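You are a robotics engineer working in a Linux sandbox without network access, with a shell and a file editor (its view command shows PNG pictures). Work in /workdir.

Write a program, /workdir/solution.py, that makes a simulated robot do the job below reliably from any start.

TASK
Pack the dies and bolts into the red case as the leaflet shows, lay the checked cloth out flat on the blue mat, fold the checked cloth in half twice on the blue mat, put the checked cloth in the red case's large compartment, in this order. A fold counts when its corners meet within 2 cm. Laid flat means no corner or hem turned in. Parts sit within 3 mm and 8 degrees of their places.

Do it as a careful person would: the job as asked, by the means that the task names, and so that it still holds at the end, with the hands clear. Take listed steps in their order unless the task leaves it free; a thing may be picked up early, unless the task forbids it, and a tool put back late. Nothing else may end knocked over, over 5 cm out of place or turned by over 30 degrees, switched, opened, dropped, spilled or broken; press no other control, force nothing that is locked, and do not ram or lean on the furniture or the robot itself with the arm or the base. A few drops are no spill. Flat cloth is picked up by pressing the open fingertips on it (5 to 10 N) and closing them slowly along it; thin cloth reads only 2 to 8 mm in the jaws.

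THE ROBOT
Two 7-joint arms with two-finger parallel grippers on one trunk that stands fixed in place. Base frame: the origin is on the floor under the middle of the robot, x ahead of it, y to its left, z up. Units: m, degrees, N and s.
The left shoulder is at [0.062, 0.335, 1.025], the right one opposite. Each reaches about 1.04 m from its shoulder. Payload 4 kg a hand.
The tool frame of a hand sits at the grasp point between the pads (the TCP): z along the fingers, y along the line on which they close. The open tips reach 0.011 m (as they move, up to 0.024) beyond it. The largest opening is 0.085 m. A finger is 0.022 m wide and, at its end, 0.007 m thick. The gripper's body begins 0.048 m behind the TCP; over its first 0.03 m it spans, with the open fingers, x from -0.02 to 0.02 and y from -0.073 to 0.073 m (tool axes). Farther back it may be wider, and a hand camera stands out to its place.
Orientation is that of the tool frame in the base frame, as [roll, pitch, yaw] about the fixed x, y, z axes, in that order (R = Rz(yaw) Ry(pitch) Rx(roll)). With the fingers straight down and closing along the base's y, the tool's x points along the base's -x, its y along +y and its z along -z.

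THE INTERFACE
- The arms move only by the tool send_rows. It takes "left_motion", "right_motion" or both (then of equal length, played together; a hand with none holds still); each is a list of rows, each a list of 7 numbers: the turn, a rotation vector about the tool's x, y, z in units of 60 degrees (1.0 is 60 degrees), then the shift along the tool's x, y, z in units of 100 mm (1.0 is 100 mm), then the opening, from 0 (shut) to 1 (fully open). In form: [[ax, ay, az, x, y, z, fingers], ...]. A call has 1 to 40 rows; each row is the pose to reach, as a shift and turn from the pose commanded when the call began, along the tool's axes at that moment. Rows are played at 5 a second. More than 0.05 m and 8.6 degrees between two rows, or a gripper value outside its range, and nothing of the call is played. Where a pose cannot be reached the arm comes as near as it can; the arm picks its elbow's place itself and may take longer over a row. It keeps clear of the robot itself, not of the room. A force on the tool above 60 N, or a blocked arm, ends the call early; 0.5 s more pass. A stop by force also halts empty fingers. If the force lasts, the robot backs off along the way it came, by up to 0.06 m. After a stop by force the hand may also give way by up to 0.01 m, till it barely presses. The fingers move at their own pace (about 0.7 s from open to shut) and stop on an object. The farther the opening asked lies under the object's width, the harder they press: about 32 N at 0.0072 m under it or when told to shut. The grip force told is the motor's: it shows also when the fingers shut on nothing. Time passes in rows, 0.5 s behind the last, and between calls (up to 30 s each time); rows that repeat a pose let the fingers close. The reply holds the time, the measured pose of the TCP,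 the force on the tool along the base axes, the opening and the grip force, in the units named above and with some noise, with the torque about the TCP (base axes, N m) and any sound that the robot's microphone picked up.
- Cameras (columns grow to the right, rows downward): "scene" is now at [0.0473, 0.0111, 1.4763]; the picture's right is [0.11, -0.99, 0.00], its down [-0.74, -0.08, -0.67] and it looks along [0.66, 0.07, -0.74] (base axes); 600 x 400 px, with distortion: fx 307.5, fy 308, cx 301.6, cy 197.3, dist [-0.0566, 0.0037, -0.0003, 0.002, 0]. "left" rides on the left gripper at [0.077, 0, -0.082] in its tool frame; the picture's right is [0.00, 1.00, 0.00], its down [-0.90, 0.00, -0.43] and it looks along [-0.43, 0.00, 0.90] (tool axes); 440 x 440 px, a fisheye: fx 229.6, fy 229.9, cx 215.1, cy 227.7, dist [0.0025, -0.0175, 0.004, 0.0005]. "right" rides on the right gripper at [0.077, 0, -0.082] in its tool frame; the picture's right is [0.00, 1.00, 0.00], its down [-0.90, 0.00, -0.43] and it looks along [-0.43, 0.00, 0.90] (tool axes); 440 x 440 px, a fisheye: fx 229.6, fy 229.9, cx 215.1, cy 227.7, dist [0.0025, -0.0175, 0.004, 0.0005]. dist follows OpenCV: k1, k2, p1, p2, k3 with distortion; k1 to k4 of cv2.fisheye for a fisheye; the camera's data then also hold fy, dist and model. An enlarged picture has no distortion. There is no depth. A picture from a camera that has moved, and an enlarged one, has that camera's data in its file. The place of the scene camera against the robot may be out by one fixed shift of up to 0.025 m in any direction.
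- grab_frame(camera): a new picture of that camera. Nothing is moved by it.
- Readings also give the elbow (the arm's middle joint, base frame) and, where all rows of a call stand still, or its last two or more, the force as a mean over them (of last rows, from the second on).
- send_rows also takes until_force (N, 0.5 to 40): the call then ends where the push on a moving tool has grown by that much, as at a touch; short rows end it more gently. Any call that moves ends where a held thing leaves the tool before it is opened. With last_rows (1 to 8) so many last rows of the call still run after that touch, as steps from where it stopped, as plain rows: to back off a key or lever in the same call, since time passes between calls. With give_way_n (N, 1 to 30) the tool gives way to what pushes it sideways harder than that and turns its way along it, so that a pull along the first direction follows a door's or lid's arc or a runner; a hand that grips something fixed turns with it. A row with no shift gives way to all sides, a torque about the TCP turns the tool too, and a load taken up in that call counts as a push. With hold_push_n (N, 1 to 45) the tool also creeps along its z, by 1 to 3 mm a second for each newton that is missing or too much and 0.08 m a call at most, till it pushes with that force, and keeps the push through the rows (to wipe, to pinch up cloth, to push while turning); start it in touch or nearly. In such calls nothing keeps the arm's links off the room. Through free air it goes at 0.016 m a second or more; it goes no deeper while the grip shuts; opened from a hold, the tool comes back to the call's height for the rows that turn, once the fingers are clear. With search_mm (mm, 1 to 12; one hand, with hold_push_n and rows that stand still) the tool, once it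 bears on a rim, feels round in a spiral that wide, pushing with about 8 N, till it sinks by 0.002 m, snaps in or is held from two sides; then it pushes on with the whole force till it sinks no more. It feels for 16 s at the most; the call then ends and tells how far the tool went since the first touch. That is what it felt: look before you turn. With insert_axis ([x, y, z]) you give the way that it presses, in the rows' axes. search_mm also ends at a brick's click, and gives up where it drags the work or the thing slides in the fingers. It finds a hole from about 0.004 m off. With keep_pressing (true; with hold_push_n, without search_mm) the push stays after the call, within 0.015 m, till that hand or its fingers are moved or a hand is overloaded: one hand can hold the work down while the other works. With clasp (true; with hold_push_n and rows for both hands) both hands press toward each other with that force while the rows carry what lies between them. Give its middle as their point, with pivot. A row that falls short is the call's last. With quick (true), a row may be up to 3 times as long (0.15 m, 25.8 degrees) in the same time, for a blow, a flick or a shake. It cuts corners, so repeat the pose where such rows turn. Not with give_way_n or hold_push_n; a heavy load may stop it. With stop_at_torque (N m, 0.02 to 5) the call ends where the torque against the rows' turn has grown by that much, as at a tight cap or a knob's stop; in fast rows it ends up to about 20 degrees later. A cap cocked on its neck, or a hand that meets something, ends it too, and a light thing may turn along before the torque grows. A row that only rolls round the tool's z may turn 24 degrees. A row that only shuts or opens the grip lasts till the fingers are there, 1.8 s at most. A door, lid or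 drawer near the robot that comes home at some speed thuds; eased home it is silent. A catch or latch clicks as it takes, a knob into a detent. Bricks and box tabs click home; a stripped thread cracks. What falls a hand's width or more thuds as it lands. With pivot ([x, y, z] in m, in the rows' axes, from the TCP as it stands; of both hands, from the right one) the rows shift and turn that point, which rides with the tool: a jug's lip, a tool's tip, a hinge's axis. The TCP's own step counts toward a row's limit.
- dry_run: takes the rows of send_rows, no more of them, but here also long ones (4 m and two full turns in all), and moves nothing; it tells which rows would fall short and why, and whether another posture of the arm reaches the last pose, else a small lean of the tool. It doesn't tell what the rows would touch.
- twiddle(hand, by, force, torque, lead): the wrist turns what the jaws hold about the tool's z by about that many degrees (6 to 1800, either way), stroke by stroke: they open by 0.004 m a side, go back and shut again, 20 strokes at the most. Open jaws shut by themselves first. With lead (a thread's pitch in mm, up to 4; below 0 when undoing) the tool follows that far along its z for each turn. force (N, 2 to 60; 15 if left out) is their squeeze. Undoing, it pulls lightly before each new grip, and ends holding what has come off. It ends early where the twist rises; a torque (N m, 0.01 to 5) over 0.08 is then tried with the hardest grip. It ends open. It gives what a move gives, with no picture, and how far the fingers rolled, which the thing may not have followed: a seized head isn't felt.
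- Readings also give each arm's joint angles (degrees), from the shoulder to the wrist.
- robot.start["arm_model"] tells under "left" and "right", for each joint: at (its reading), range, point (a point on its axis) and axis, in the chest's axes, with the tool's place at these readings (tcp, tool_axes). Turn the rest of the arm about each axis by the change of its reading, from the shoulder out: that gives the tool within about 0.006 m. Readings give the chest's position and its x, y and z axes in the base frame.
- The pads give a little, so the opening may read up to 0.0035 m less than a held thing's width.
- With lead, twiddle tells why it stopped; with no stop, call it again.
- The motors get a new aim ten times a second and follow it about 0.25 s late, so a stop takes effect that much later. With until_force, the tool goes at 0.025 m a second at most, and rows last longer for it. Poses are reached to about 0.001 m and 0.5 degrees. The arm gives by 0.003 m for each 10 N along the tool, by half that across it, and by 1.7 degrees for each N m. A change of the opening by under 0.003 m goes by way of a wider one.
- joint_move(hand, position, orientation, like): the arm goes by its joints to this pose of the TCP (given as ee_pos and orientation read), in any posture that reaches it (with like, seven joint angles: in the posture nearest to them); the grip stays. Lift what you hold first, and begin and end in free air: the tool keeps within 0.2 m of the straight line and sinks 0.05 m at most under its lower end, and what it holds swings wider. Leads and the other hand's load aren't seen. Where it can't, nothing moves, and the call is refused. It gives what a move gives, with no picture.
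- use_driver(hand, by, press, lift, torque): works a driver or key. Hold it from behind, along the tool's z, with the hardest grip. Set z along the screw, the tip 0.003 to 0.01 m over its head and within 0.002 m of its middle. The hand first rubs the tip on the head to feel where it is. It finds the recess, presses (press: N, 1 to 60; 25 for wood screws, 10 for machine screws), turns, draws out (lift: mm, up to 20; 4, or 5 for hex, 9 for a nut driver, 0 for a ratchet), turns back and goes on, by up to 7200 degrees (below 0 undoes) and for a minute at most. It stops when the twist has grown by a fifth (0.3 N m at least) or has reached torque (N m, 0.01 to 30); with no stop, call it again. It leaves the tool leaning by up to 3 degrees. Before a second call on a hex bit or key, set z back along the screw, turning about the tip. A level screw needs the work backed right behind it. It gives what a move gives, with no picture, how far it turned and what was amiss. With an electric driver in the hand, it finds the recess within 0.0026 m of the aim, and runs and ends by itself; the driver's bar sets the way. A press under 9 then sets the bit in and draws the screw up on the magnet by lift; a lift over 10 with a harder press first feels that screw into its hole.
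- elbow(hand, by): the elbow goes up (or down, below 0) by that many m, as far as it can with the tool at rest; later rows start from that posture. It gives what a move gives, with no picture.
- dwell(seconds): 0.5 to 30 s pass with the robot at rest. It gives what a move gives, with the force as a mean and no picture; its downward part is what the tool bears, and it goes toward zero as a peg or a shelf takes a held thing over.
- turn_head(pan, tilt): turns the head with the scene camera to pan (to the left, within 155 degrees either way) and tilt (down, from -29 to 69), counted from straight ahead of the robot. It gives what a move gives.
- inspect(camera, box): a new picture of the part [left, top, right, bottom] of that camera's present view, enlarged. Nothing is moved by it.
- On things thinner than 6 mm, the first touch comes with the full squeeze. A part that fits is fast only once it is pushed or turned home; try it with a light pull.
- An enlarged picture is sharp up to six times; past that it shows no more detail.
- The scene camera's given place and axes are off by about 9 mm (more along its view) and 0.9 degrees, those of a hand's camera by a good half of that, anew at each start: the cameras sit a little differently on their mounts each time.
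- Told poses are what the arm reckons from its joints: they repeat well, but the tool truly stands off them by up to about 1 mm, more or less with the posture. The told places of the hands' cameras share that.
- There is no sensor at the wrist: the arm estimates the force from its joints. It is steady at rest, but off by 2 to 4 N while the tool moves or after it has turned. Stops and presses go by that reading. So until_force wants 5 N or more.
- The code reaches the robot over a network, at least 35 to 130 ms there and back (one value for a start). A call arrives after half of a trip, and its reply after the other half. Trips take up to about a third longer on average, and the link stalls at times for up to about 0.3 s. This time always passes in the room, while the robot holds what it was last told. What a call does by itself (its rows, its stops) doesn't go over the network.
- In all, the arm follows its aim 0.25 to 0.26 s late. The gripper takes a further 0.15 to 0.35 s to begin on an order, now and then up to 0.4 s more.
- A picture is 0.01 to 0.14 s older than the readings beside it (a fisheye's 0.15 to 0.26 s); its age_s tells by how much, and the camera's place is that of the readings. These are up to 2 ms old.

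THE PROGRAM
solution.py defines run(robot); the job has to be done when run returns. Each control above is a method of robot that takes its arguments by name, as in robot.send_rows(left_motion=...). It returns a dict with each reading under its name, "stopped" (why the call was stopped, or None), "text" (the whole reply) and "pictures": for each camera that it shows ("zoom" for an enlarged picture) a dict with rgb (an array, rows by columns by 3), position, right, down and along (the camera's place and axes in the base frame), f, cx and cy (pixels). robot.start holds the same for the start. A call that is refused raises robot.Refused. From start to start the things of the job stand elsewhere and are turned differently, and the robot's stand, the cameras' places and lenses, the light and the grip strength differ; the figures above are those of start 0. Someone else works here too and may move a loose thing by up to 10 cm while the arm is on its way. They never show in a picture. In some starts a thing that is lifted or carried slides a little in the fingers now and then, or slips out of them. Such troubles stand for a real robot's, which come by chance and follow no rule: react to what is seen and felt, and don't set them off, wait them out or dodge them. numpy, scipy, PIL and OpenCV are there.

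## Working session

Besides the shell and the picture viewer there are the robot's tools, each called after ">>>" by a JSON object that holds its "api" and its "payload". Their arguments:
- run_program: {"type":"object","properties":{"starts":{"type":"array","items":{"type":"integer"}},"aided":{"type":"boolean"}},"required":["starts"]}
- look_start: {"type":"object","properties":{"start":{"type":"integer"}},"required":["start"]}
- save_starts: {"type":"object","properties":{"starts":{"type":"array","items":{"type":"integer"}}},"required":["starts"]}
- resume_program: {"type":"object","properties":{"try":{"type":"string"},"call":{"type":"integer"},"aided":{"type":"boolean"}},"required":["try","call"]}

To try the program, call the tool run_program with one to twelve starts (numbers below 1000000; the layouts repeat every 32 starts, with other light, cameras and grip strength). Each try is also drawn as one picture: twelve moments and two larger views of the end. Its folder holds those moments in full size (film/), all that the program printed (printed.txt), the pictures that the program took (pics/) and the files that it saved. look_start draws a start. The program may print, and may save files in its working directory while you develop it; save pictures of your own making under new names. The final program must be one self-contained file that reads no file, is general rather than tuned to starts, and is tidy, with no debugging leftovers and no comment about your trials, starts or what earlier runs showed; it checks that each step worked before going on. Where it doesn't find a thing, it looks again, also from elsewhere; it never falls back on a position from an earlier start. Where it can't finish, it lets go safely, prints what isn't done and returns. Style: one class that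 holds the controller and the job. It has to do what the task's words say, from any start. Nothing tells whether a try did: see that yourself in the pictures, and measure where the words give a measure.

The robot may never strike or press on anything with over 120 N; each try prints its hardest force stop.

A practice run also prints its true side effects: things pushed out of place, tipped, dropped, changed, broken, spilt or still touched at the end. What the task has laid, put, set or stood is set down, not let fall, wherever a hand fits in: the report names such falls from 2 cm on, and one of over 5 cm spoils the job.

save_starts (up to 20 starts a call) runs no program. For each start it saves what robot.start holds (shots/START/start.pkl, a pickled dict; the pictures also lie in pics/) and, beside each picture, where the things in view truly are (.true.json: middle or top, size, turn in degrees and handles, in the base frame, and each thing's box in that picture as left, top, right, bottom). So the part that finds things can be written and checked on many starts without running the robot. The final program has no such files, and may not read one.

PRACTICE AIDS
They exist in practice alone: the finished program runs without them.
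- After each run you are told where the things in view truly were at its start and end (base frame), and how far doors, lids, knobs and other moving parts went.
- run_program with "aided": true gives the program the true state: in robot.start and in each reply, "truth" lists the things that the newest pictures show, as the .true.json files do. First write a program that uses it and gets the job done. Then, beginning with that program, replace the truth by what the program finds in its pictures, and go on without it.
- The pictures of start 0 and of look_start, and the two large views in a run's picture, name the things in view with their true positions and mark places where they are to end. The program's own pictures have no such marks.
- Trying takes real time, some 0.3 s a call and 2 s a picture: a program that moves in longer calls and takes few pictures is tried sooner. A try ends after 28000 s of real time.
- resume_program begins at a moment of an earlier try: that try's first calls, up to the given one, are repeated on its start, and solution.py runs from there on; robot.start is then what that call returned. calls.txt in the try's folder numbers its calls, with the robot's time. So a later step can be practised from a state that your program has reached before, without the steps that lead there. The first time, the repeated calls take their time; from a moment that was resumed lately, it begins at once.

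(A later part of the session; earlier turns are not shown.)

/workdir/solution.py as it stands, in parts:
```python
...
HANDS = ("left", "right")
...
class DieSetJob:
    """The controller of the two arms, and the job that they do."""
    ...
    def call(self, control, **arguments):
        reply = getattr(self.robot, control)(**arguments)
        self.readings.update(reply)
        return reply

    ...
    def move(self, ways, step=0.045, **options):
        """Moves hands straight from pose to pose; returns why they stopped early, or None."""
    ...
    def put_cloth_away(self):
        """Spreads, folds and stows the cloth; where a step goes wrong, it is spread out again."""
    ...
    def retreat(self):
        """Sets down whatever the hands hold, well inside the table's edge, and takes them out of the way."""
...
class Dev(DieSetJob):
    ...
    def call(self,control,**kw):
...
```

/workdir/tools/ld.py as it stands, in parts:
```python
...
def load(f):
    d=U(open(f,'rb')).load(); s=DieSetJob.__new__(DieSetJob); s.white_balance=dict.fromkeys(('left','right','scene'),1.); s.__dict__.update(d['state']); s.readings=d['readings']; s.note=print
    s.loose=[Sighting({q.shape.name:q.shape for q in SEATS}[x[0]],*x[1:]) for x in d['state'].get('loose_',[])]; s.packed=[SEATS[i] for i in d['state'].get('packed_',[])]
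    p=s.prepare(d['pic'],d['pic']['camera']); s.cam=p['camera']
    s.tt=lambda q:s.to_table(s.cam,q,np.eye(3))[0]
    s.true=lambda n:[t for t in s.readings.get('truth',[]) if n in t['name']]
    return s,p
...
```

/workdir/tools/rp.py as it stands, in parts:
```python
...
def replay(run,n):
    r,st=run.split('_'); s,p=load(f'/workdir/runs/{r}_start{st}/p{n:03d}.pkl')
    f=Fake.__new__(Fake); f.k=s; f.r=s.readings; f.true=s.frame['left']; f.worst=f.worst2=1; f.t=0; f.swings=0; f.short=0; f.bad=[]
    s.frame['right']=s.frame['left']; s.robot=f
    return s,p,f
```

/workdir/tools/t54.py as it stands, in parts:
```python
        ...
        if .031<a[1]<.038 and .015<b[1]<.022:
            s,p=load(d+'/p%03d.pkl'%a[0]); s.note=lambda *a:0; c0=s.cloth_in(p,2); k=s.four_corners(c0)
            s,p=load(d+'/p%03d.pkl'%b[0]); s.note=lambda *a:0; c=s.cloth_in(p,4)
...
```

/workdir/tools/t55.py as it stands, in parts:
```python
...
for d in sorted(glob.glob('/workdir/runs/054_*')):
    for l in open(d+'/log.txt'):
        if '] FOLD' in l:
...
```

```bash
cd /workdir; cat exp/dev.py exp/w1.py tools/rp.py; cd tools; timeout 300 python3 smoke.py 2>&1 | tail -8
```

```text
import os, time, json, pickle, traceback
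np.set_printoptions(precision=4, suppress=True, linewidth=200)
class Dev(DieSetJob):
    CAP=1000; REAL=3000
    def __init__(self, robot):
        self.n=0; self.t0=time.time(); self.log=open('log.txt','w'); self.pics=0
        super().__init__(robot); pickle.dump(dict(robot.start),open('start.pkl','wb'))
    def note(self,*a):
        print(f"[{self.n} {self.readings['clock']:.0f}s {time.time()-self.t0:.0f}r]",*a,file=self.log,flush=True)
    def state(self):
        return {k:v for k,v in self.__dict__.items() if k not in('robot','log','readings','first_pictures','t0','pics','loose','packed')}|dict(mirages=[],loose_=[(x.shape.name,*x[1:]) for x in self.loose],packed_=[SEATS.index(x) for x in self.packed])
    def call(self,control,**kw):
        self.n+=1
        if self.readings['clock']>self.CAP or time.time()-self.t0>self.REAL or os.path.exists('/workdir/STOP'): raise TimeoutError('cap')
        r=super().call(control,**kw)
        if control in('grab_frame','inspect'):
            p=dict(next(iter(r['pictures'].values())),camera=kw['camera'])
            pickle.dump(dict(pic=p,state=self.state(),readings={k:v for k,v in self.readings.items() if k!='pictures'}),open(f'p{self.n:03d}.pkl','wb'))
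            self.note(' ',control,kw)
        else:
            hs=[h for h in HANDS if h+'_motion' in kw or kw.get('hand')==h]
            self.note(' ',control,{k:(len(v) if 'motion' in k else v) for k,v in kw.items() if k not in('position','orientation','like','hand')},*[f"{h[0]}{self.pose(h).round(4)} F{r[h+'_ft_force']} w{r[h+'_gripper_width']} g{r[h+'_grasp_force']} e{self.to_table(h,r[h+'_elbow'],np.eye(3))[0].round(2)} j{self.joints(h).round().astype(int).tolist()}" for h in hs],(r['stopped'] or '')[:150],{k:v for k,v in r.items() if not k.startswith(('left_','right_','chest','head')) and 'joints allow' not in k and k not in('stopped','text','clock','truth','pictures')} or '')
        return r
    def true(self,name):
        return [t for t in self.readings.get('truth',[]) if name in t['name']]
    def tt(self,p): return self.to_table(self.near_hand,p,np.eye(3))[0]
    def own(self):
        c=self.true('checked cloth')
        return np.array([self.tt(p) for p in c[0]['own_corners']]) if c else np.full((4,3),9.)
    def peek(self,box=None):
        p=self.first_pictures['scene']
        px=self.project(p,np.array([[-.2,.25,0],[-.2,-.25,0],[.2,.25,.36],[.2,-.25,.36]]) if box is None else np.array(box))
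        self.call('inspect',camera='scene',box=[int(v) for v in (*np.maximum(px.min(0),0),*np.minimum(px.max(0),(600,400)))])
    def look_at_cloth(self,*a,**k):
        c=super().look_at_cloth(*a,**k); t=self.true('checked cloth')
        self.note('CLOTH',c and round(c.area,4),self.own().round(3).tolist(),t and (t[0]['lies_open'],t[0]['top_z']))
        return c
    @classmethod
    def resume(cls,robot,run,upto=9999):
        import glob,re
        if '_' not in run:
            key=lambda d:abs(np.array(pickle.load(open(sorted(glob.glob(d+'/p*.pkl'))[-1],'rb'))['readings']['head pan, tilt'])-robot.start['head pan, tilt']).sum()
            run=min(glob.glob(f'/workdir/runs/{run}_*'),key=key).split('/')[-1]; print(run)
        s=cls.__new__(cls); d=pickle.load(open([f for f in sorted(glob.glob(f'/workdir/runs/{run}/p*.pkl')) if int(f[-7:-4])<=upto][-1],'rb'))
        s.__dict__.update(d['state']); s.loose=[Sighting({q.shape.name:q.shape for q in SEATS}[x[0]],*x[1:]) for x in d['state'].get('loose_',[])]; s.packed=[SEATS[i] for i in d['state'].get('packed_',[])]; s.robot=robot; s.n=0; s.t0=time.time(); s.log=open('log.txt','w')
        s.readings={**d['readings'],**robot.start}
        st=pickle.load(open(glob.glob(f"/workdir/runs/*_start{run.split('start')[1]}/start.pkl")[0],'rb'))
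        now=s.readings; s.readings=st; s.first_pictures={n:s.prepare(st['pictures'][n],n) for n in s.frame}; s.readings=now
        s.gap={h:(s.width(h) if s.readings[h+'_grasp_force']<3 else 0) for h in HANDS}
        return s
class E(Dev):
    REAL=3900; CAP=2500
    def move_on(self,seen,seat):
        super().move_on(seen,seat)
        self.note('TRUE',[(self.tt(t['centre']).round(3).tolist(),t['tilt']) for t in self.true(seat.shape.name) if 'centre' in t])
    def has_shape(self,c,size,limit):
        if c is not None: self.note('SHAPE',size,round(1000*length(self.flaws(c,size)).max(),1),round(1000*limit,1))
        return super().has_shape(c,size,limit)
    def iron(self,*a): self.note('IRON',a[2]); return super().iron(*a)
    def trail_out(self,*a): self.note('TRAIL',*a); return super().trail_out(*a)
    def turn_over(self,*a): self.note('TURN'); return super().turn_over(*a)
    def stow_cloth(self,*a): self.note('STOW'); return super().stow_cloth(*a)
    def pinch(self,*a):
        r=super().pinch(*a); self.note('PINCH',r,[self.width(h) for h in a[0]]); return r
    def is_stowed(self):
        r=super().is_stowed(); self.note('CLOTH',0,self.own().round(3).tolist(),(0,)); self.note('RESULT',r); return r
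def run(robot):
    s=E(robot)
    try: s.work()
    except Exception: s.note(traceback.format_exc()); print('EXC')
"""replay a step from a saved picture state on the kinematic fake: rp.py 052_277 111"""
from ld import *
from fake import Fake
def replay(run,n):
    r,st=run.split('_'); s,p=load(f'/workdir/runs/{r}_start{st}/p{n:03d}.pkl')
    f=Fake.__new__(Fake); f.k=s; f.r=s.readings; f.true=s.frame['left']; f.worst=f.worst2=1; f.t=0; f.swings=0; f.short=0; f.bad=[]
    s.frame['right']=s.frame['left']; s.robot=f
    return s,p,f
    print(s.put_cloth_away(),len(pics),f.t,f.short,f.worst,f.worst2)
          ~~~~~~~~~~~~~~~~^^
  File "/workdir/solution.py", line 2121, in put_cloth_away
    cloth = self.fold_twice(self.spread_cloth())
                            ~~~~~~~~~~~~~~~~~^^
  File "/workdir/solution.py", line 1953, in spread_cloth
    raise RuntimeError("the cloth does not come to lie flat")
RuntimeError: the cloth does not come to lie flat
```

```bash
cd /workdir/tools; cat > smoke.py <<'EOF'
# runs the cloth stage of the built solution.py on the kinematic fake, with saved pictures
from rp import *
import os,time,importlib.util,io
sp=importlib.util.spec_from_file_location('sol','/workdir/solution.py'); sol=importlib.util.module_from_spec(sp); sys.modules['sol']=sol; sp.loader.exec_module(sol)
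d='/workdir/runs/054_start446'; L=[(int(l.split()[0][1:]),l.split('CLOTH')[1].split()[0]) for l in open(d+'/log.txt') if '] CLOTH' in l]
L=L[1:[a for _,a in L].index('0')+1]; print(L)
k=max(i for i,(n,a) in enumerate(L) if float(a)>.06)
s,p,f=replay('054_446',L[0][0]); del s.note
s.__class__=getattr(sol,'C',sol.DieSetJob); s.log=io.StringIO(); s.t0=time.time(); s.CAP=1e9; s.packed=list(sol.SEATS); s.loose=[]
pics=[load(d+'/p%03d.pkl'%n)[1] for n,_ in L]; last=pics.pop(); a,b=pics[:k+1],pics[k+1:]; cur=[a]
s.enlarge=lambda h,pts:last if pts[...,1].mean()<-.2 else cur[0].pop(0) if len(cur[0])>1 else cur[0][0]
fb=s.fold_by_crease
def fold(c): fb(c); cur[0]=b
s.fold_by_crease=fold
s.check_case=lambda:0
if hasattr(sol,'Dev'): s.call=lambda c,**k:sol.DieSetJob.call(s,c,**k)
try: print(s.put_cloth_away(),len(a),len(b),f.t,f.short,f.worst,f.worst2)
except RuntimeError as e: print(e)
s.move({h:[np.array([-.24,y,.3,0,24,0,0])] for h,y in zip(HANDS,(.1,-.1))}); s.retreat()
print(*[l.split('] ')[1][:28].replace(' ','_') if 'SHAPE' in l or 'OFF' in l else l.split('] ')[1].split()[0] for l in s.log.getvalue().splitlines() if '] ' in l][:90])
EOF
timeout 500 python3 smoke.py 2>&1 | tail -8
```

```text
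[(349, '0.0422'), (359, '0.0666'), (365, '0.0682'), (373, '0.034'), (385, '0.0184'), (390, '0.0181'), (403, '0')]
the cloth does not come to lie flat
CLOTH PAIR PINCH CARRY SPAN CARRY UNDO CLOTH SHAPE_(1,_1)_24.6_42.0 SMOOTH CLOTH SHAPE_(1,_1)_6.4_12.3 CLOTH CURL FOLD TIGHT PINCH CARRY CARRY CLOTH SHAPE_(0.5,_1)_5.9_16.0 TURN SCOOP PINCH IRON CLOTH SHAPE_(0.5,_0.5)_6.3_30.0 TOP OFF_[-17.___8. CLOTH SHAPE_(0.5,_0.5)_7.6_30.0 TOP OFF_[-16.__-2. CLOTH SHAPE_(0.5,_0.5)_7.6_30.0 TOP OFF_[-16.__-2. CLOTH SHAPE_(0.5,_0.5)_7.6_30.0 TOP OFF_[-16.__-2. SHAPE_(0.5,_0.5)_7.6_25.0 TROUBLE STOW SCOOP PINCH STOWED TOP CLOTH RESULT CLOTH PAIR PINCH CARRY SPAN CARRY UNDO CLOTH PAIR PINCH CARRY SPAN CARRY UNDO CLOTH PAIR PINCH CARRY SPAN CARRY UNDO CLOTH PAIR PINCH CARRY SPAN CARRY UNDO CLOTH PAIR PINCH CARRY SPAN CARRY UNDO CLOTH PAIR PINCH CARRY SPAN
```

```bash
cd /workdir; cat src/10_arm.py; cat tools/t36.py tools/fake.py
```

```text
class DieSetJob:
    """The controller of the two arms, and the job that they do."""

    def __init__(self, robot):
        self.robot = robot
        self.readings = dict(robot.start)
        self.arm_model = robot.start["arm_model"]
        self.gap = dict.fromkeys(HANDS, OPEN)
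        # The table frame (x, y, z, heading) in the base frame, as each arm and the head see it.
        self.frame = {name: np.array([0, 0, USUAL_TABLE_HEIGHT, 0]) for name in (*HANDS, "scene")}
        # How each camera truly sits on its mount: a shift and a turn in the camera's own axes.
        self.mount = {name: np.zeros(6) for name in self.frame}
        self.white_balance = dict.fromkeys(self.frame, 1.0)
        # The told place and axes of each hand's camera in its tool frame.
        self.lens = {}
        self.first_pictures = {name: self.prepare(robot.start["pictures"][name], name)
                               for name in self.frame}
        self.table_ends = [-np.inf, np.inf]
        self.front_edge = -MAT_HALF[0]
        self.near_hand, self.far_hand = HANDS
        self.rest = {}
        self.resting_arm = {}
        self.case = None
        self.loose = []
        self.mirages = []
        self.lost_at = SEARCH_SPOTS[0]
        self.setbacks = 0
        self.packer = None
        self.packed = []
        self.fixtures = np.zeros((0, 2))
        self.heap = np.zeros((0, 2))
        self.lifted_by = []
        self.chance = np.random.default_rng(0)

    # ------------------------------------------------------------------ readings

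    def call(self, control, **arguments):
        reply = getattr(self.robot, control)(**arguments)
        self.readings.update(reply)
        return reply

    def to_table(self, name, point, axes):
        """A base-frame point and axes, as told for an arm or camera, in the table frame."""
        turn = Rotation.from_euler("z", -self.frame[name][3], degrees=True).as_matrix()
        return turn @ (np.asarray(point) - self.frame[name][:3]), turn @ axes

    def joints(self, hand):
        return np.array(self.readings[hand + "_joint angles"], float)

    def is_flipped(self, hand):
        return self.joints(hand)[1::2].min() < 0

    def width(self, hand):
        return self.readings[hand + "_gripper_width"]

    def shoulder(self, hand):
        point = np.add(self.readings["chest position"], self.arm_model[hand]["point"][1])
        return self.to_table(hand, point, np.eye(3))[0]

    def outward(self, hand, points):
        """The heading from the hand's shoulder to points."""
        return bearing(np.asarray(points)[..., :2] - self.shoulder(hand)[:2])

    def handedness(self, hand):
        """+1 where the arm's first and last joints count to the left, else -1."""
        return np.sign(self.arm_model[hand]["axis"][0][2])

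    def pose(self, hand):
        """The hand's measured pose; its heading counts on as the wrist is wound."""
        place = self.to_table(hand, self.readings[hand + "_ee_pos"], np.eye(3))[0]
        roll, pitch, yaw = self.readings[hand + "_orientation"]
        wound = self.outward(hand, place) + 0.5 * self.handedness(hand) * self.joints(hand)[6]
        heading = wound + wrap(yaw - self.frame[hand][3] - wound)
        return np.array([*place, heading, -pitch, wrap(roll - 180), self.gap[hand]])

    def nearest_hand(self, point):
        return min(HANDS, key=lambda hand: length(self.shoulder(hand)[:2] - point[:2]))

    def other(self, hand):
        return HANDS[1 - HANDS.index(hand)]

    # ------------------------------------------------------------------ the arms' model

    def chain(self, hand, joints):
        """For rows of joint angles: the joints' points and axes, the TCP and the tool's axes."""
        model = self.arm_model[hand]
        shift, turn = self.to_table(hand, self.readings["chest position"], np.eye(3))
        turn = np.tile(turn, (len(joints), 1, 1))
        points, axes = [], []
        for point, axis, angles in zip(np.array(model["point"]), unit(np.array(model["axis"])),
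                                       np.radians(joints - model["at"]).T):
            points.append(turn @ point + shift)
            axes.append(turn @ axis)
            turn = turn @ Rotation.from_rotvec(angles[:, None] * axis).as_matrix()
            shift = points[-1] - turn @ point
        return (np.stack(points, 1), np.stack(axes, 1), turn @ model["tcp"] + shift,
                turn @ np.transpose(model["tool_axes"]))

    def follow(self, hand, joints, poses, rounds, swivels=True):
        """Joint angles that reach the poses by the least change, as the arm itself picks them.

        Also tells which of them get there, with some play left in every joint."""
        goal_axes = tool_axes(poses)
        for _ in range(rounds):
            points, axes, tcp, tool = self.chain(hand, joints)
            twist = Rotation.from_matrix(goal_axes @ tool.transpose(0, 2, 1)).as_rotvec()
            error = np.concatenate([poses[..., :3] - tcp, 0.3 * twist], axis=1)
            effect = np.concatenate([np.cross(axes, tcp[:, None] - points), 0.3 * axes], axis=2)
            effect[:, 2] *= swivels
            square = effect.transpose(0, 2, 1) @ effect + 2e-5 * np.eye(6)
            step = np.degrees(effect @ np.linalg.solve(square, error[..., None]))[..., 0]
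            joints = joints + step / np.maximum(1, np.abs(step).max(1, keepdims=True) / 20)
        low, high = np.transpose(self.arm_model[hand]["range"])
        play = np.minimum(joints - low, high - joints).min(1)
        return joints, (length(error) < 0.002) & (play > 6) & (joints[:, 3] > 15)

    def postures(self, hand, poses, swivel=0.0):
        """Elbow-up joint angles for rows of poses, and which poses are within reach."""
        out = self.outward(hand, poses[:, :3] - 0.3 * tool_axes(poses)[:, :, 2])
        sign = self.handedness(hand)
        seeds = np.stack(np.broadcast_arrays(
            sign * (out + self.frame[hand][3]) + 0.6 * swivel, 35.0, swivel, 80.0, -0.6 * swivel,
            60.0, sign * wrap(poses[:, HEADING] - out)), axis=1)
        return self.follow(hand, seeds, poses, 14, swivels=False)

    def hand_balls(self, poses):
        """The middles of the balls that cover a hand, for rows of poses."""
        x, y, y_by_gap, z, z_by_reach, _ = HAND_BALLS.T
        gap = poses[:, GAP, None]
        local = np.stack(np.broadcast_arrays(x, y + y_by_gap * gap,
                                             z + z_by_reach * tip_reach(gap)), axis=-1)
        return poses[:, None, :3] + local @ tool_axes(poses).transpose(0, 2, 1)

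    def arm_balls(self, hand, joints, poses):
        """The middles of the balls that cover the hand, the upper arm and the forearm."""
        points = self.chain(hand, joints)[0]
        upper_arm = np.linspace(points[:, 1], points[:, 3], 5, endpoint=False, axis=1)
        forearm = np.linspace(points[:, 3], points[:, 5], 6, axis=1)
        return np.concatenate([self.hand_balls(poses), upper_arm, forearm], axis=1)

    def room_clearance(self, balls):
        """Room left to walls at the table's ends, to the table, and to the leaflet's stand."""
        x, y, z = np.moveaxis(balls, -1, 0)
        sides = np.minimum(y - self.table_ends[0], self.table_ends[1] - y)
        behind = MAT_HALF[0] + 0.04 + 0.45 * z - x
        return np.minimum((np.minimum(sides, behind) - ARM_RADII).min(-1),
                          (z - ARM_RADII + 0.012)[..., FINGER_BALLS:].min(-1))

    def arms_clearance(self, balls, others):
        """Room left between two arms, each given by the middles of its balls."""
        radii = ARM_RADII[FINGER_BALLS:]
        gaps = length(balls[..., FINGER_BALLS:, None, :] - others[..., None, FINGER_BALLS:, :])
        return (gaps - radii[:, None] - radii).min((-1, -2))

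    def usable(self, hand, poses, margin=0.012):
        """Which of the poses the hand can take with a well-bent arm, clear of the room and of
        the other arm's resting place."""
        joints, reached = self.postures(hand, poses)
        balls = self.arm_balls(hand, joints, poses)
        apart = self.arms_clearance(balls, self.resting_arm[self.other(hand)]) > 0.02
        bent = (joints[:, 1::2] > (8, 30, 18)).all(1) & (joints[:, 5] < 104)
        unwound = (np.abs(joints[:, 4]) < 100) & (np.abs(joints[:, 6]) < 158)
        return reached & bent & unwound & apart & (self.room_clearance(balls) > margin)

    def sweep(self, hand, joints, path):
        """From each of several postures: the arm's balls along a path, the room left there, and a
        forfeit where it falls short, its elbow drifts far, or a joint comes near to flipping."""
        swept, rooms, forfeits, first = [], [], [], joints
        for pose in path:
            poses = np.tile(pose, (len(joints), 1))
            joints, reached = self.follow(hand, joints, poses, 3)
            swept.append(self.arm_balls(hand, joints, poses))
            elbow = np.abs(swept[-1][:, ELBOW_BALL, Y, None] - self.table_ends).min(1) - ELBOW_ROOM
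            rooms.append(np.minimum(self.room_clearance(swept[-1]), elbow).clip(None, AMPLE))
            ease = np.min([joints[:, 1] - 4, joints[:, 5] - 16, 55 - np.abs(joints[:, 2]),
                           35 - np.abs(joints - first)[:, 2]], axis=0)
            forfeits.append(0.05 * ~reached - 4e-4 * ease.clip(-30, 0))
        return np.array(swept), np.array(rooms), np.max(forfeits, axis=0)

    def rehearse(self, ways):
        """Whether the arms get along their ways safely, how well, and the postures in which they
        best set out: an elbow drifts as its hand moves, so it may have to be swivelled beforehand."""
        paths, swivels = self.paths(ways, 0.045), np.arange(-45.0, 46, 15)
        starts, swept, safe, merit = [], [], True, 0.0
        for hand, shape in zip(HANDS, ((-1, 1), (1, -1))):
            now, joints = self.pose(hand), self.joints(hand)
            postures, reached = self.postures(hand, np.tile(now, (len(swivels), 1)), swivels)
            starts.append(np.vstack([joints, postures[reached & (hand in ways) & ~self.is_flipped(hand)]]))
            balls, room, forfeit = self.sweep(hand, starts[-1], [now, *paths.get(hand, [])])
            swept.append(balls)
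            effort = np.abs(starts[-1] - joints).max(1)
            safe = safe & (room.min(0) > min(room[0, 0], 0) - 0.011).reshape(shape)
            merit = merit + (room.min(0) - forfeit - 2e-5 * effort - 0.002 * (effort > 0)).reshape(shape)
        apart = self.arms_clearance(swept[0][:, :, None], swept[1][:, None]).clip(None, AMPLE)
        safe &= apart.min(0) > min(apart[0, 0, 0], 0) - 0.02
        merit += 2 * apart.min(0) - AMPLE
        best = np.unravel_index(np.argmax(safe + merit), merit.shape)
        postures = {hand: joints[index] for hand, joints, index in zip(HANDS, starts, best) if index}
        return safe[best], merit[best], postures

    # ------------------------------------------------------------------ moving

    def unwound(self, hand, pose, before):
        """The pose with its heading counted the way that the wrist can get there."""
        pose = np.array(pose, float)
        small_turn = abs(wrap(pose[HEADING] - before[HEADING])) < 20
        middle = before[HEADING] if small_turn else self.outward(hand, pose)
        pose[HEADING] = middle + wrap(pose[HEADING] - middle)
        return pose

    def paths(self, ways, step):
        """Cuts each hand's way (a list of poses) into rows, the hands keeping in step."""
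        paths = {hand: [self.pose(hand)] for hand in ways}
        for goals in zip(*ways.values()):
            goals = {hand: self.unwound(hand, goal, paths[hand][-1])
                     for hand, goal in zip(ways, goals)}
            moves = np.abs([goal - paths[hand][-1] for hand, goal in goals.items()])
            turns = np.hypot(moves[:, HEADING] + moves[:, ROLL], moves[:, PITCH])
            count = int(np.ceil(max(length(moves[:, :3]).max() / step, turns.max() / 8, 1) - 1e-6))
            for hand, goal in goals.items():
                rows = np.linspace(paths[hand][-1], goal, count + 1)[1:]
                paths[hand].extend(changed(rows, gap=goal[GAP]))
        return {hand: np.array(path[1:]) for hand, path in paths.items()}

    def move(self, ways, step=0.045, **options):
        """Moves hands straight from pose to pose; returns why they stopped early, or None."""
        for _ in range(10):
            paths, motions = self.paths(ways, step), {}
            for hand, path in paths.items():
                now, rows = self.pose(hand), path[:40]
                axes = tool_axes(now)
                turns = Rotation.from_matrix(axes.T @ tool_axes(rows)).as_rotvec(degrees=True)
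                motions[hand + "_motion"] = np.column_stack([
                    turns / 60, (rows[:, :3] - now[:3]) @ axes / 0.1,
                    np.clip(rows[:, GAP] / OPEN, 0, 1)]).tolist()
                self.gap[hand] = rows[-1, GAP]
            reply = self.call("send_rows", **motions, **options)
            emptied = re.search(r"row (\d+) \((\w+).*left the tool", reply["stopped"] or "")
            short = re.search(r"row (\d+):.*?short by ([\d.]+) m", reply["text"])
            # Whoever carries a thing checks the grip afterwards, and a corner cut on the way does
            # no harm: such moves are seen through.
            if emptied:
                self.lost_at = self.pose(emptied[2])[:2]
            elif reply["stopped"]:
                return reply["stopped"]
            elif short and (float(short[2]) > 0.015 or int(short[1]) == len(path)):
                return short[0]
            done = int(emptied[1]) - 1 if emptied else int(short[1]) if short else 40
            if done >= len(path):
                return None
            ways = {hand: path[done:] for hand, path in paths.items()}
        return "the arm keeps falling short"

    def swing_to(self, hand, pose, joints):
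        """Takes the arm to a pose by its joints, ending in the given posture."""
        frame = self.frame[hand]
        position = at_height(turned(pose[:2], frame[3]), pose[Z]) + frame[:3]
        orientation = wrap(np.array([180 + pose[ROLL], -pose[PITCH], pose[HEADING] + frame[3]]))
        self.call("joint_move", hand=hand, position=position.tolist(),
                  orientation=orientation.tolist(), like=joints.tolist())

    def swivel(self, hand, angle):
        """Swings the elbow round; near the table in small steps, which keep the hand in its place."""
        pose, now = self.pose(hand), self.joints(hand)[2]
        count = int(abs(angle - now) / (20 if pose[Z] < 0.12 or self.has_hold(hand) else 50)) + 1
        for step in np.linspace(now, angle, count + 1)[1:]:
            with contextlib.suppress(self.robot.Refused):
                self.swing_to(hand, pose, self.postures(hand, pose[None], step)[0][0])

    def unflip(self, hand):
        """Rights an arm that has bent the wrong way: high up, drawn in, and by way of a straight wrist."""
        self.move({hand: [changed(self.pose(hand), z=0.2)]})
        out = self.outward(hand, np.zeros(2))
        station = np.array([*self.shoulder(hand)[:2] + 0.42 * direction(out), 0.25, out, 0, 0, OPEN])
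        righted = self.postures(hand, station[None])[0][0]
        straight = np.append(righted[:4], self.joints(hand)[4:] * (1, 0.1, 1))
        _, _, tcp, axes = self.chain(hand, straight[None])
        self.swing_to(hand, poses_from(tcp, Rotation.from_matrix(axes), OPEN)[0], straight)
        self.swing_to(hand, station, righted)

    def go(self, *alternatives, step=0.045, wary=False):
        """Moves hands along the first of some alternative ways that leaves room, or else the best.

        What is not safe in one go is done by halves, and what is tight by short legs, with the
        elbows set anew in between."""
        rehearsed = []
        for ways in alternatives:
            rehearsed.append((*self.rehearse(ways), ways))
            if rehearsed[-1][1] > 3 * AMPLE - 0.001:
                break
        safe, merit, postures, ways = max(rehearsed, key=lambda result: result[:2])
        if merit < AMPLE or not safe: self.note("TIGHT", round(merit, 3), int(safe))
        paths = self.paths(ways, step)
        count = max(map(len, paths.values()))
        if not safe and count < 6:
            raise RuntimeError("there is no room for the arms")
        wary = wary or merit < AMPLE or bool(postures)
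        cut = count // 2 if not safe else 4 if wary and count > 6 else count
        leg = {hand: path[:cut] for hand, path in paths.items()}
        if safe:
            for hand, joints in postures.items():
                self.swivel(hand, joints[2])
            if stopped := self.move(leg, step):
                raise RuntimeError(f"an arm is held up ({stopped})")
        else:
            self.go(leg, step=step, wary=True)
        if cut < count:
            self.go({hand: path[cut:] for hand, path in paths.items()}, step=step, wary=wary)

    def travel(self, goals, height=0.11):
        """Takes hands to their goals above the things on the table: together, in turn, or by way
        of their resting places."""
        def way(hand, manner):
            now, goal = self.pose(hand), goals[hand]
            up, over = (changed(pose, z=max(pose[Z], height)) for pose in (now, goal))
            between = {"straight": [], "first": [over], "last": [up], "round": [self.rest[hand]]}
            return [up, *between[manner], over, goal, goal, goal]

        for hand in filter(self.is_flipped, goals):
            self.unflip(hand)
        manners = [("straight",) * 2, ("first", "last"), ("last", "first"), ("round",) * 2]
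        self.go(*({hand: way(hand, manner) for hand, manner in zip(goals, both)}
                  for both in manners[:len(goals) ** 2]))

# offline kinematics of the parts stage
from t1 import *
import sys
def parts(n):
    f,j=ready(n); j.case=np.array([-.005,-.305,0,0]); j.packer=j.nearest_hand(j.in_case((.09,0))); notes=[]
    j.note=lambda *a:notes.append('%s%s'%(a[0],[float(x) for x in a[1:]])) if a[0]=='TIGHT' else notes.append(a[0]) if 'no plan' in a[0] else 0
    tt=lambda p:j.to_table('left',p,np.eye(3))[0]
    for t in truth(n):
        sh=[s for s in SHAPES if s.name in t['name'] and 'centre' in t and 'case' not in t['name']]
        if sh:
            c=tt(t['centre'])[:2]; ax=UP if t['tilt']<30 else j.resting_axes(sh[0])[5]
            j.loose.append(Sighting(sh[0],j.resting_bases(sh[0],ax,c),ax,1))
        if t['name']=='checked cloth': j.heap=level_grid(tt(t['centre']),.04,.01).reshape(-1,2)
    j.identify=lambda p,s:s; j.check_hold=lambda h,s:s; j.fit_case=lambda *a:.6; j.is_seated=lambda *a:True; j.holds=lambda *a:True; j.close_up=j.enlarge=lambda *a:0
    j.check_case=lambda:j.look_twice(j.in_case((.09,0))[:2],.11)
    uf=j.unflip; j.unflip=lambda h:(notes.append('unflip'),uf(h))
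    return f,j,notes
for n in map(int,sys.argv[1:] if __name__=='__main__' else []):
    f,j,notes=parts(n); t0=time.time(); k=0; print(n,len(j.loose),end=' ')
    try:
        j.check_case(); [j.look_twice(s,.15) for s in SEARCH_SPOTS[:3]]
        for seat in SEATS:
            while seat not in j.packed and (c:=[s for s in j.loose if s.shape==seat.shape]) and k<16: j.move_on(c[0],seat); k+=1; j.setbacks+=1
        j.retreat()
    except RuntimeError as e: notes.append('<<%s>>'%e)
    print('moves',k,'packed',len(j.packed),'%ds cpu%d room%d arms%d sw%d short%d flip%d'%(f.t,time.time()-t0,1e3*f.worst,1e3*f.worst2,f.swings,f.short,f.flip),*notes,flush=True)
"""kinematics-only stand-in for the robot, to check plans offline"""
from common import *
from core import *
import time
np.set_printoptions(precision=4,suppress=True,linewidth=200)
class Fake:
    class Refused(Exception): pass
    def __init__(s,n):
        s.start=start(n); s.k=DieSetJob(s); s.r=dict(s.start); s.n=n
        m=[t for t in truth(n) if t['name']=='blue mat'][0]
        s.true=np.array([*m['top'][:2],.74,m['yaw']+90])
        for f in s.k.frame.values(): f[:]=s.true
        s.k.table_ends=[-9,.443]; s.k.readings=s.r; s.worst=1;s.worst2=1; s.t=0; s.swings=0; s.short=0; s.bad=[]
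    def setq(s,h,q,gap=None):
        k=s.k;_,_,p,A=k.chain(h,q[None]);T=Rotation.from_euler('z',s.true[3],degrees=True).as_matrix()
        s.r[h+'_joint angles']=q.tolist();s.r[h+'_ee_pos']=(T@p[0]+s.true[:3]).tolist();s.r[h+'_orientation']=Rotation.from_matrix(T@A[0]).as_euler('xyz',degrees=True).tolist()
        if gap is not None:k.gap[h]=gap;s.r[h+'_gripper_width']=max(gap,.0028)
        b=k.arm_balls(h,q[None],k.pose(h)[None]);o=k.other(h)
        s.worst=min(s.worst,k.room_clearance(b)[0],.443-.075-b[0,-6,1]);s.flip=getattr(s,'flip',0)+int(min(q[1],q[5])<0);s.worst2=min(s.worst2,k.arms_clearance(b,k.arm_balls(o,k.joints(o)[None],k.pose(o)[None]))[0])
    def joint_move(s,hand,position,orientation,like):
        s.t+=np.abs(s.k.joints(hand)-like).max()/20+.8;s.swings+=1
        for q in np.linspace(s.k.joints(hand),like,20): s.setq(hand,q)
        return dict(s.r,stopped=None,text="")
    def send_rows(s,left_motion=None,right_motion=None,**kw):
        M={h:np.array(m) for h,m in(('left',left_motion),('right',right_motion)) if m}
        P={h:s.k.pose(h) for h in M};s.t+=.6
        for h,m in M.items():
            mm=np.vstack([np.zeros(7),m]);R=Rotation.from_rotvec(mm[:,:3]*60,degrees=True)
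            lim=3 if kw.get('quick') else 1
            assert length(np.diff(mm[:,3:6],axis=0)).max()<=.5*lim and np.degrees((R[:-1].inv()*R[1:]).magnitude()).max()<=8.6*lim
        for i in range(len(next(iter(M.values())))):
            dt=.2
            for h,m in M.items():
                A=tool_axes(P[h]);e=Rotation.from_matrix(A@Rotation.from_rotvec(m[i,:3]*60,degrees=True).as_matrix()).as_euler('xyz',degrees=True)
                q,ok=s.k.follow(h,s.k.joints(h)[None],np.array([[*(P[h][:3]+A@m[i,3:6]*.1),e[2],-e[1],e[0]-180,0]]),5)
                s.short+=not ok[0]
                if not ok[0]: s.bad.append((h,i,q[0].round(),s.k.pose(h).round(2)))
                dt=max(dt,np.abs(q[0]-s.k.joints(h)).max()/35);s.setq(h,q[0],m[i,6]*OPEN)
            s.t+=dt
        return dict(s.r,stopped=None,text="")
    def grab_frame(s,camera): return dict(pictures=s.start['pictures'])
if __name__=='__main__':
  for n in range(32):
    f=Fake(n);j=DieSetJob(f);t=time.time()
    P=list(j.first_pictures.values());ok=j.find_mat(P);j.find_table_ends(P);e=j.frame['left']-f.true;ends=np.array(j.table_ends)
    def cal(h,v): j.frame[h]=f.true.copy()
    j.calibrate=cal;ft=j.find_table_ends;j.find_table_ends=lambda p:ft(p) if len(p)==3 else 0
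    vp=j.viewpoint
    def vv(*a):
        p=vp(*a)
        if n in(0,1,3):print('   ',a[0],p)
        return p
    j.viewpoint=vv
    j.find_workplace()
    print(n,ok,e,ends,'room %.3f arms %.3f t %.0f swings %d short %d cpu %.1f'%(f.worst,f.worst2,f.t,f.swings,f.short,time.time()-t),[j.rest[h][[0,1,3]] for h in HANDS] if n in(0,1,3,5,24) else '')
```

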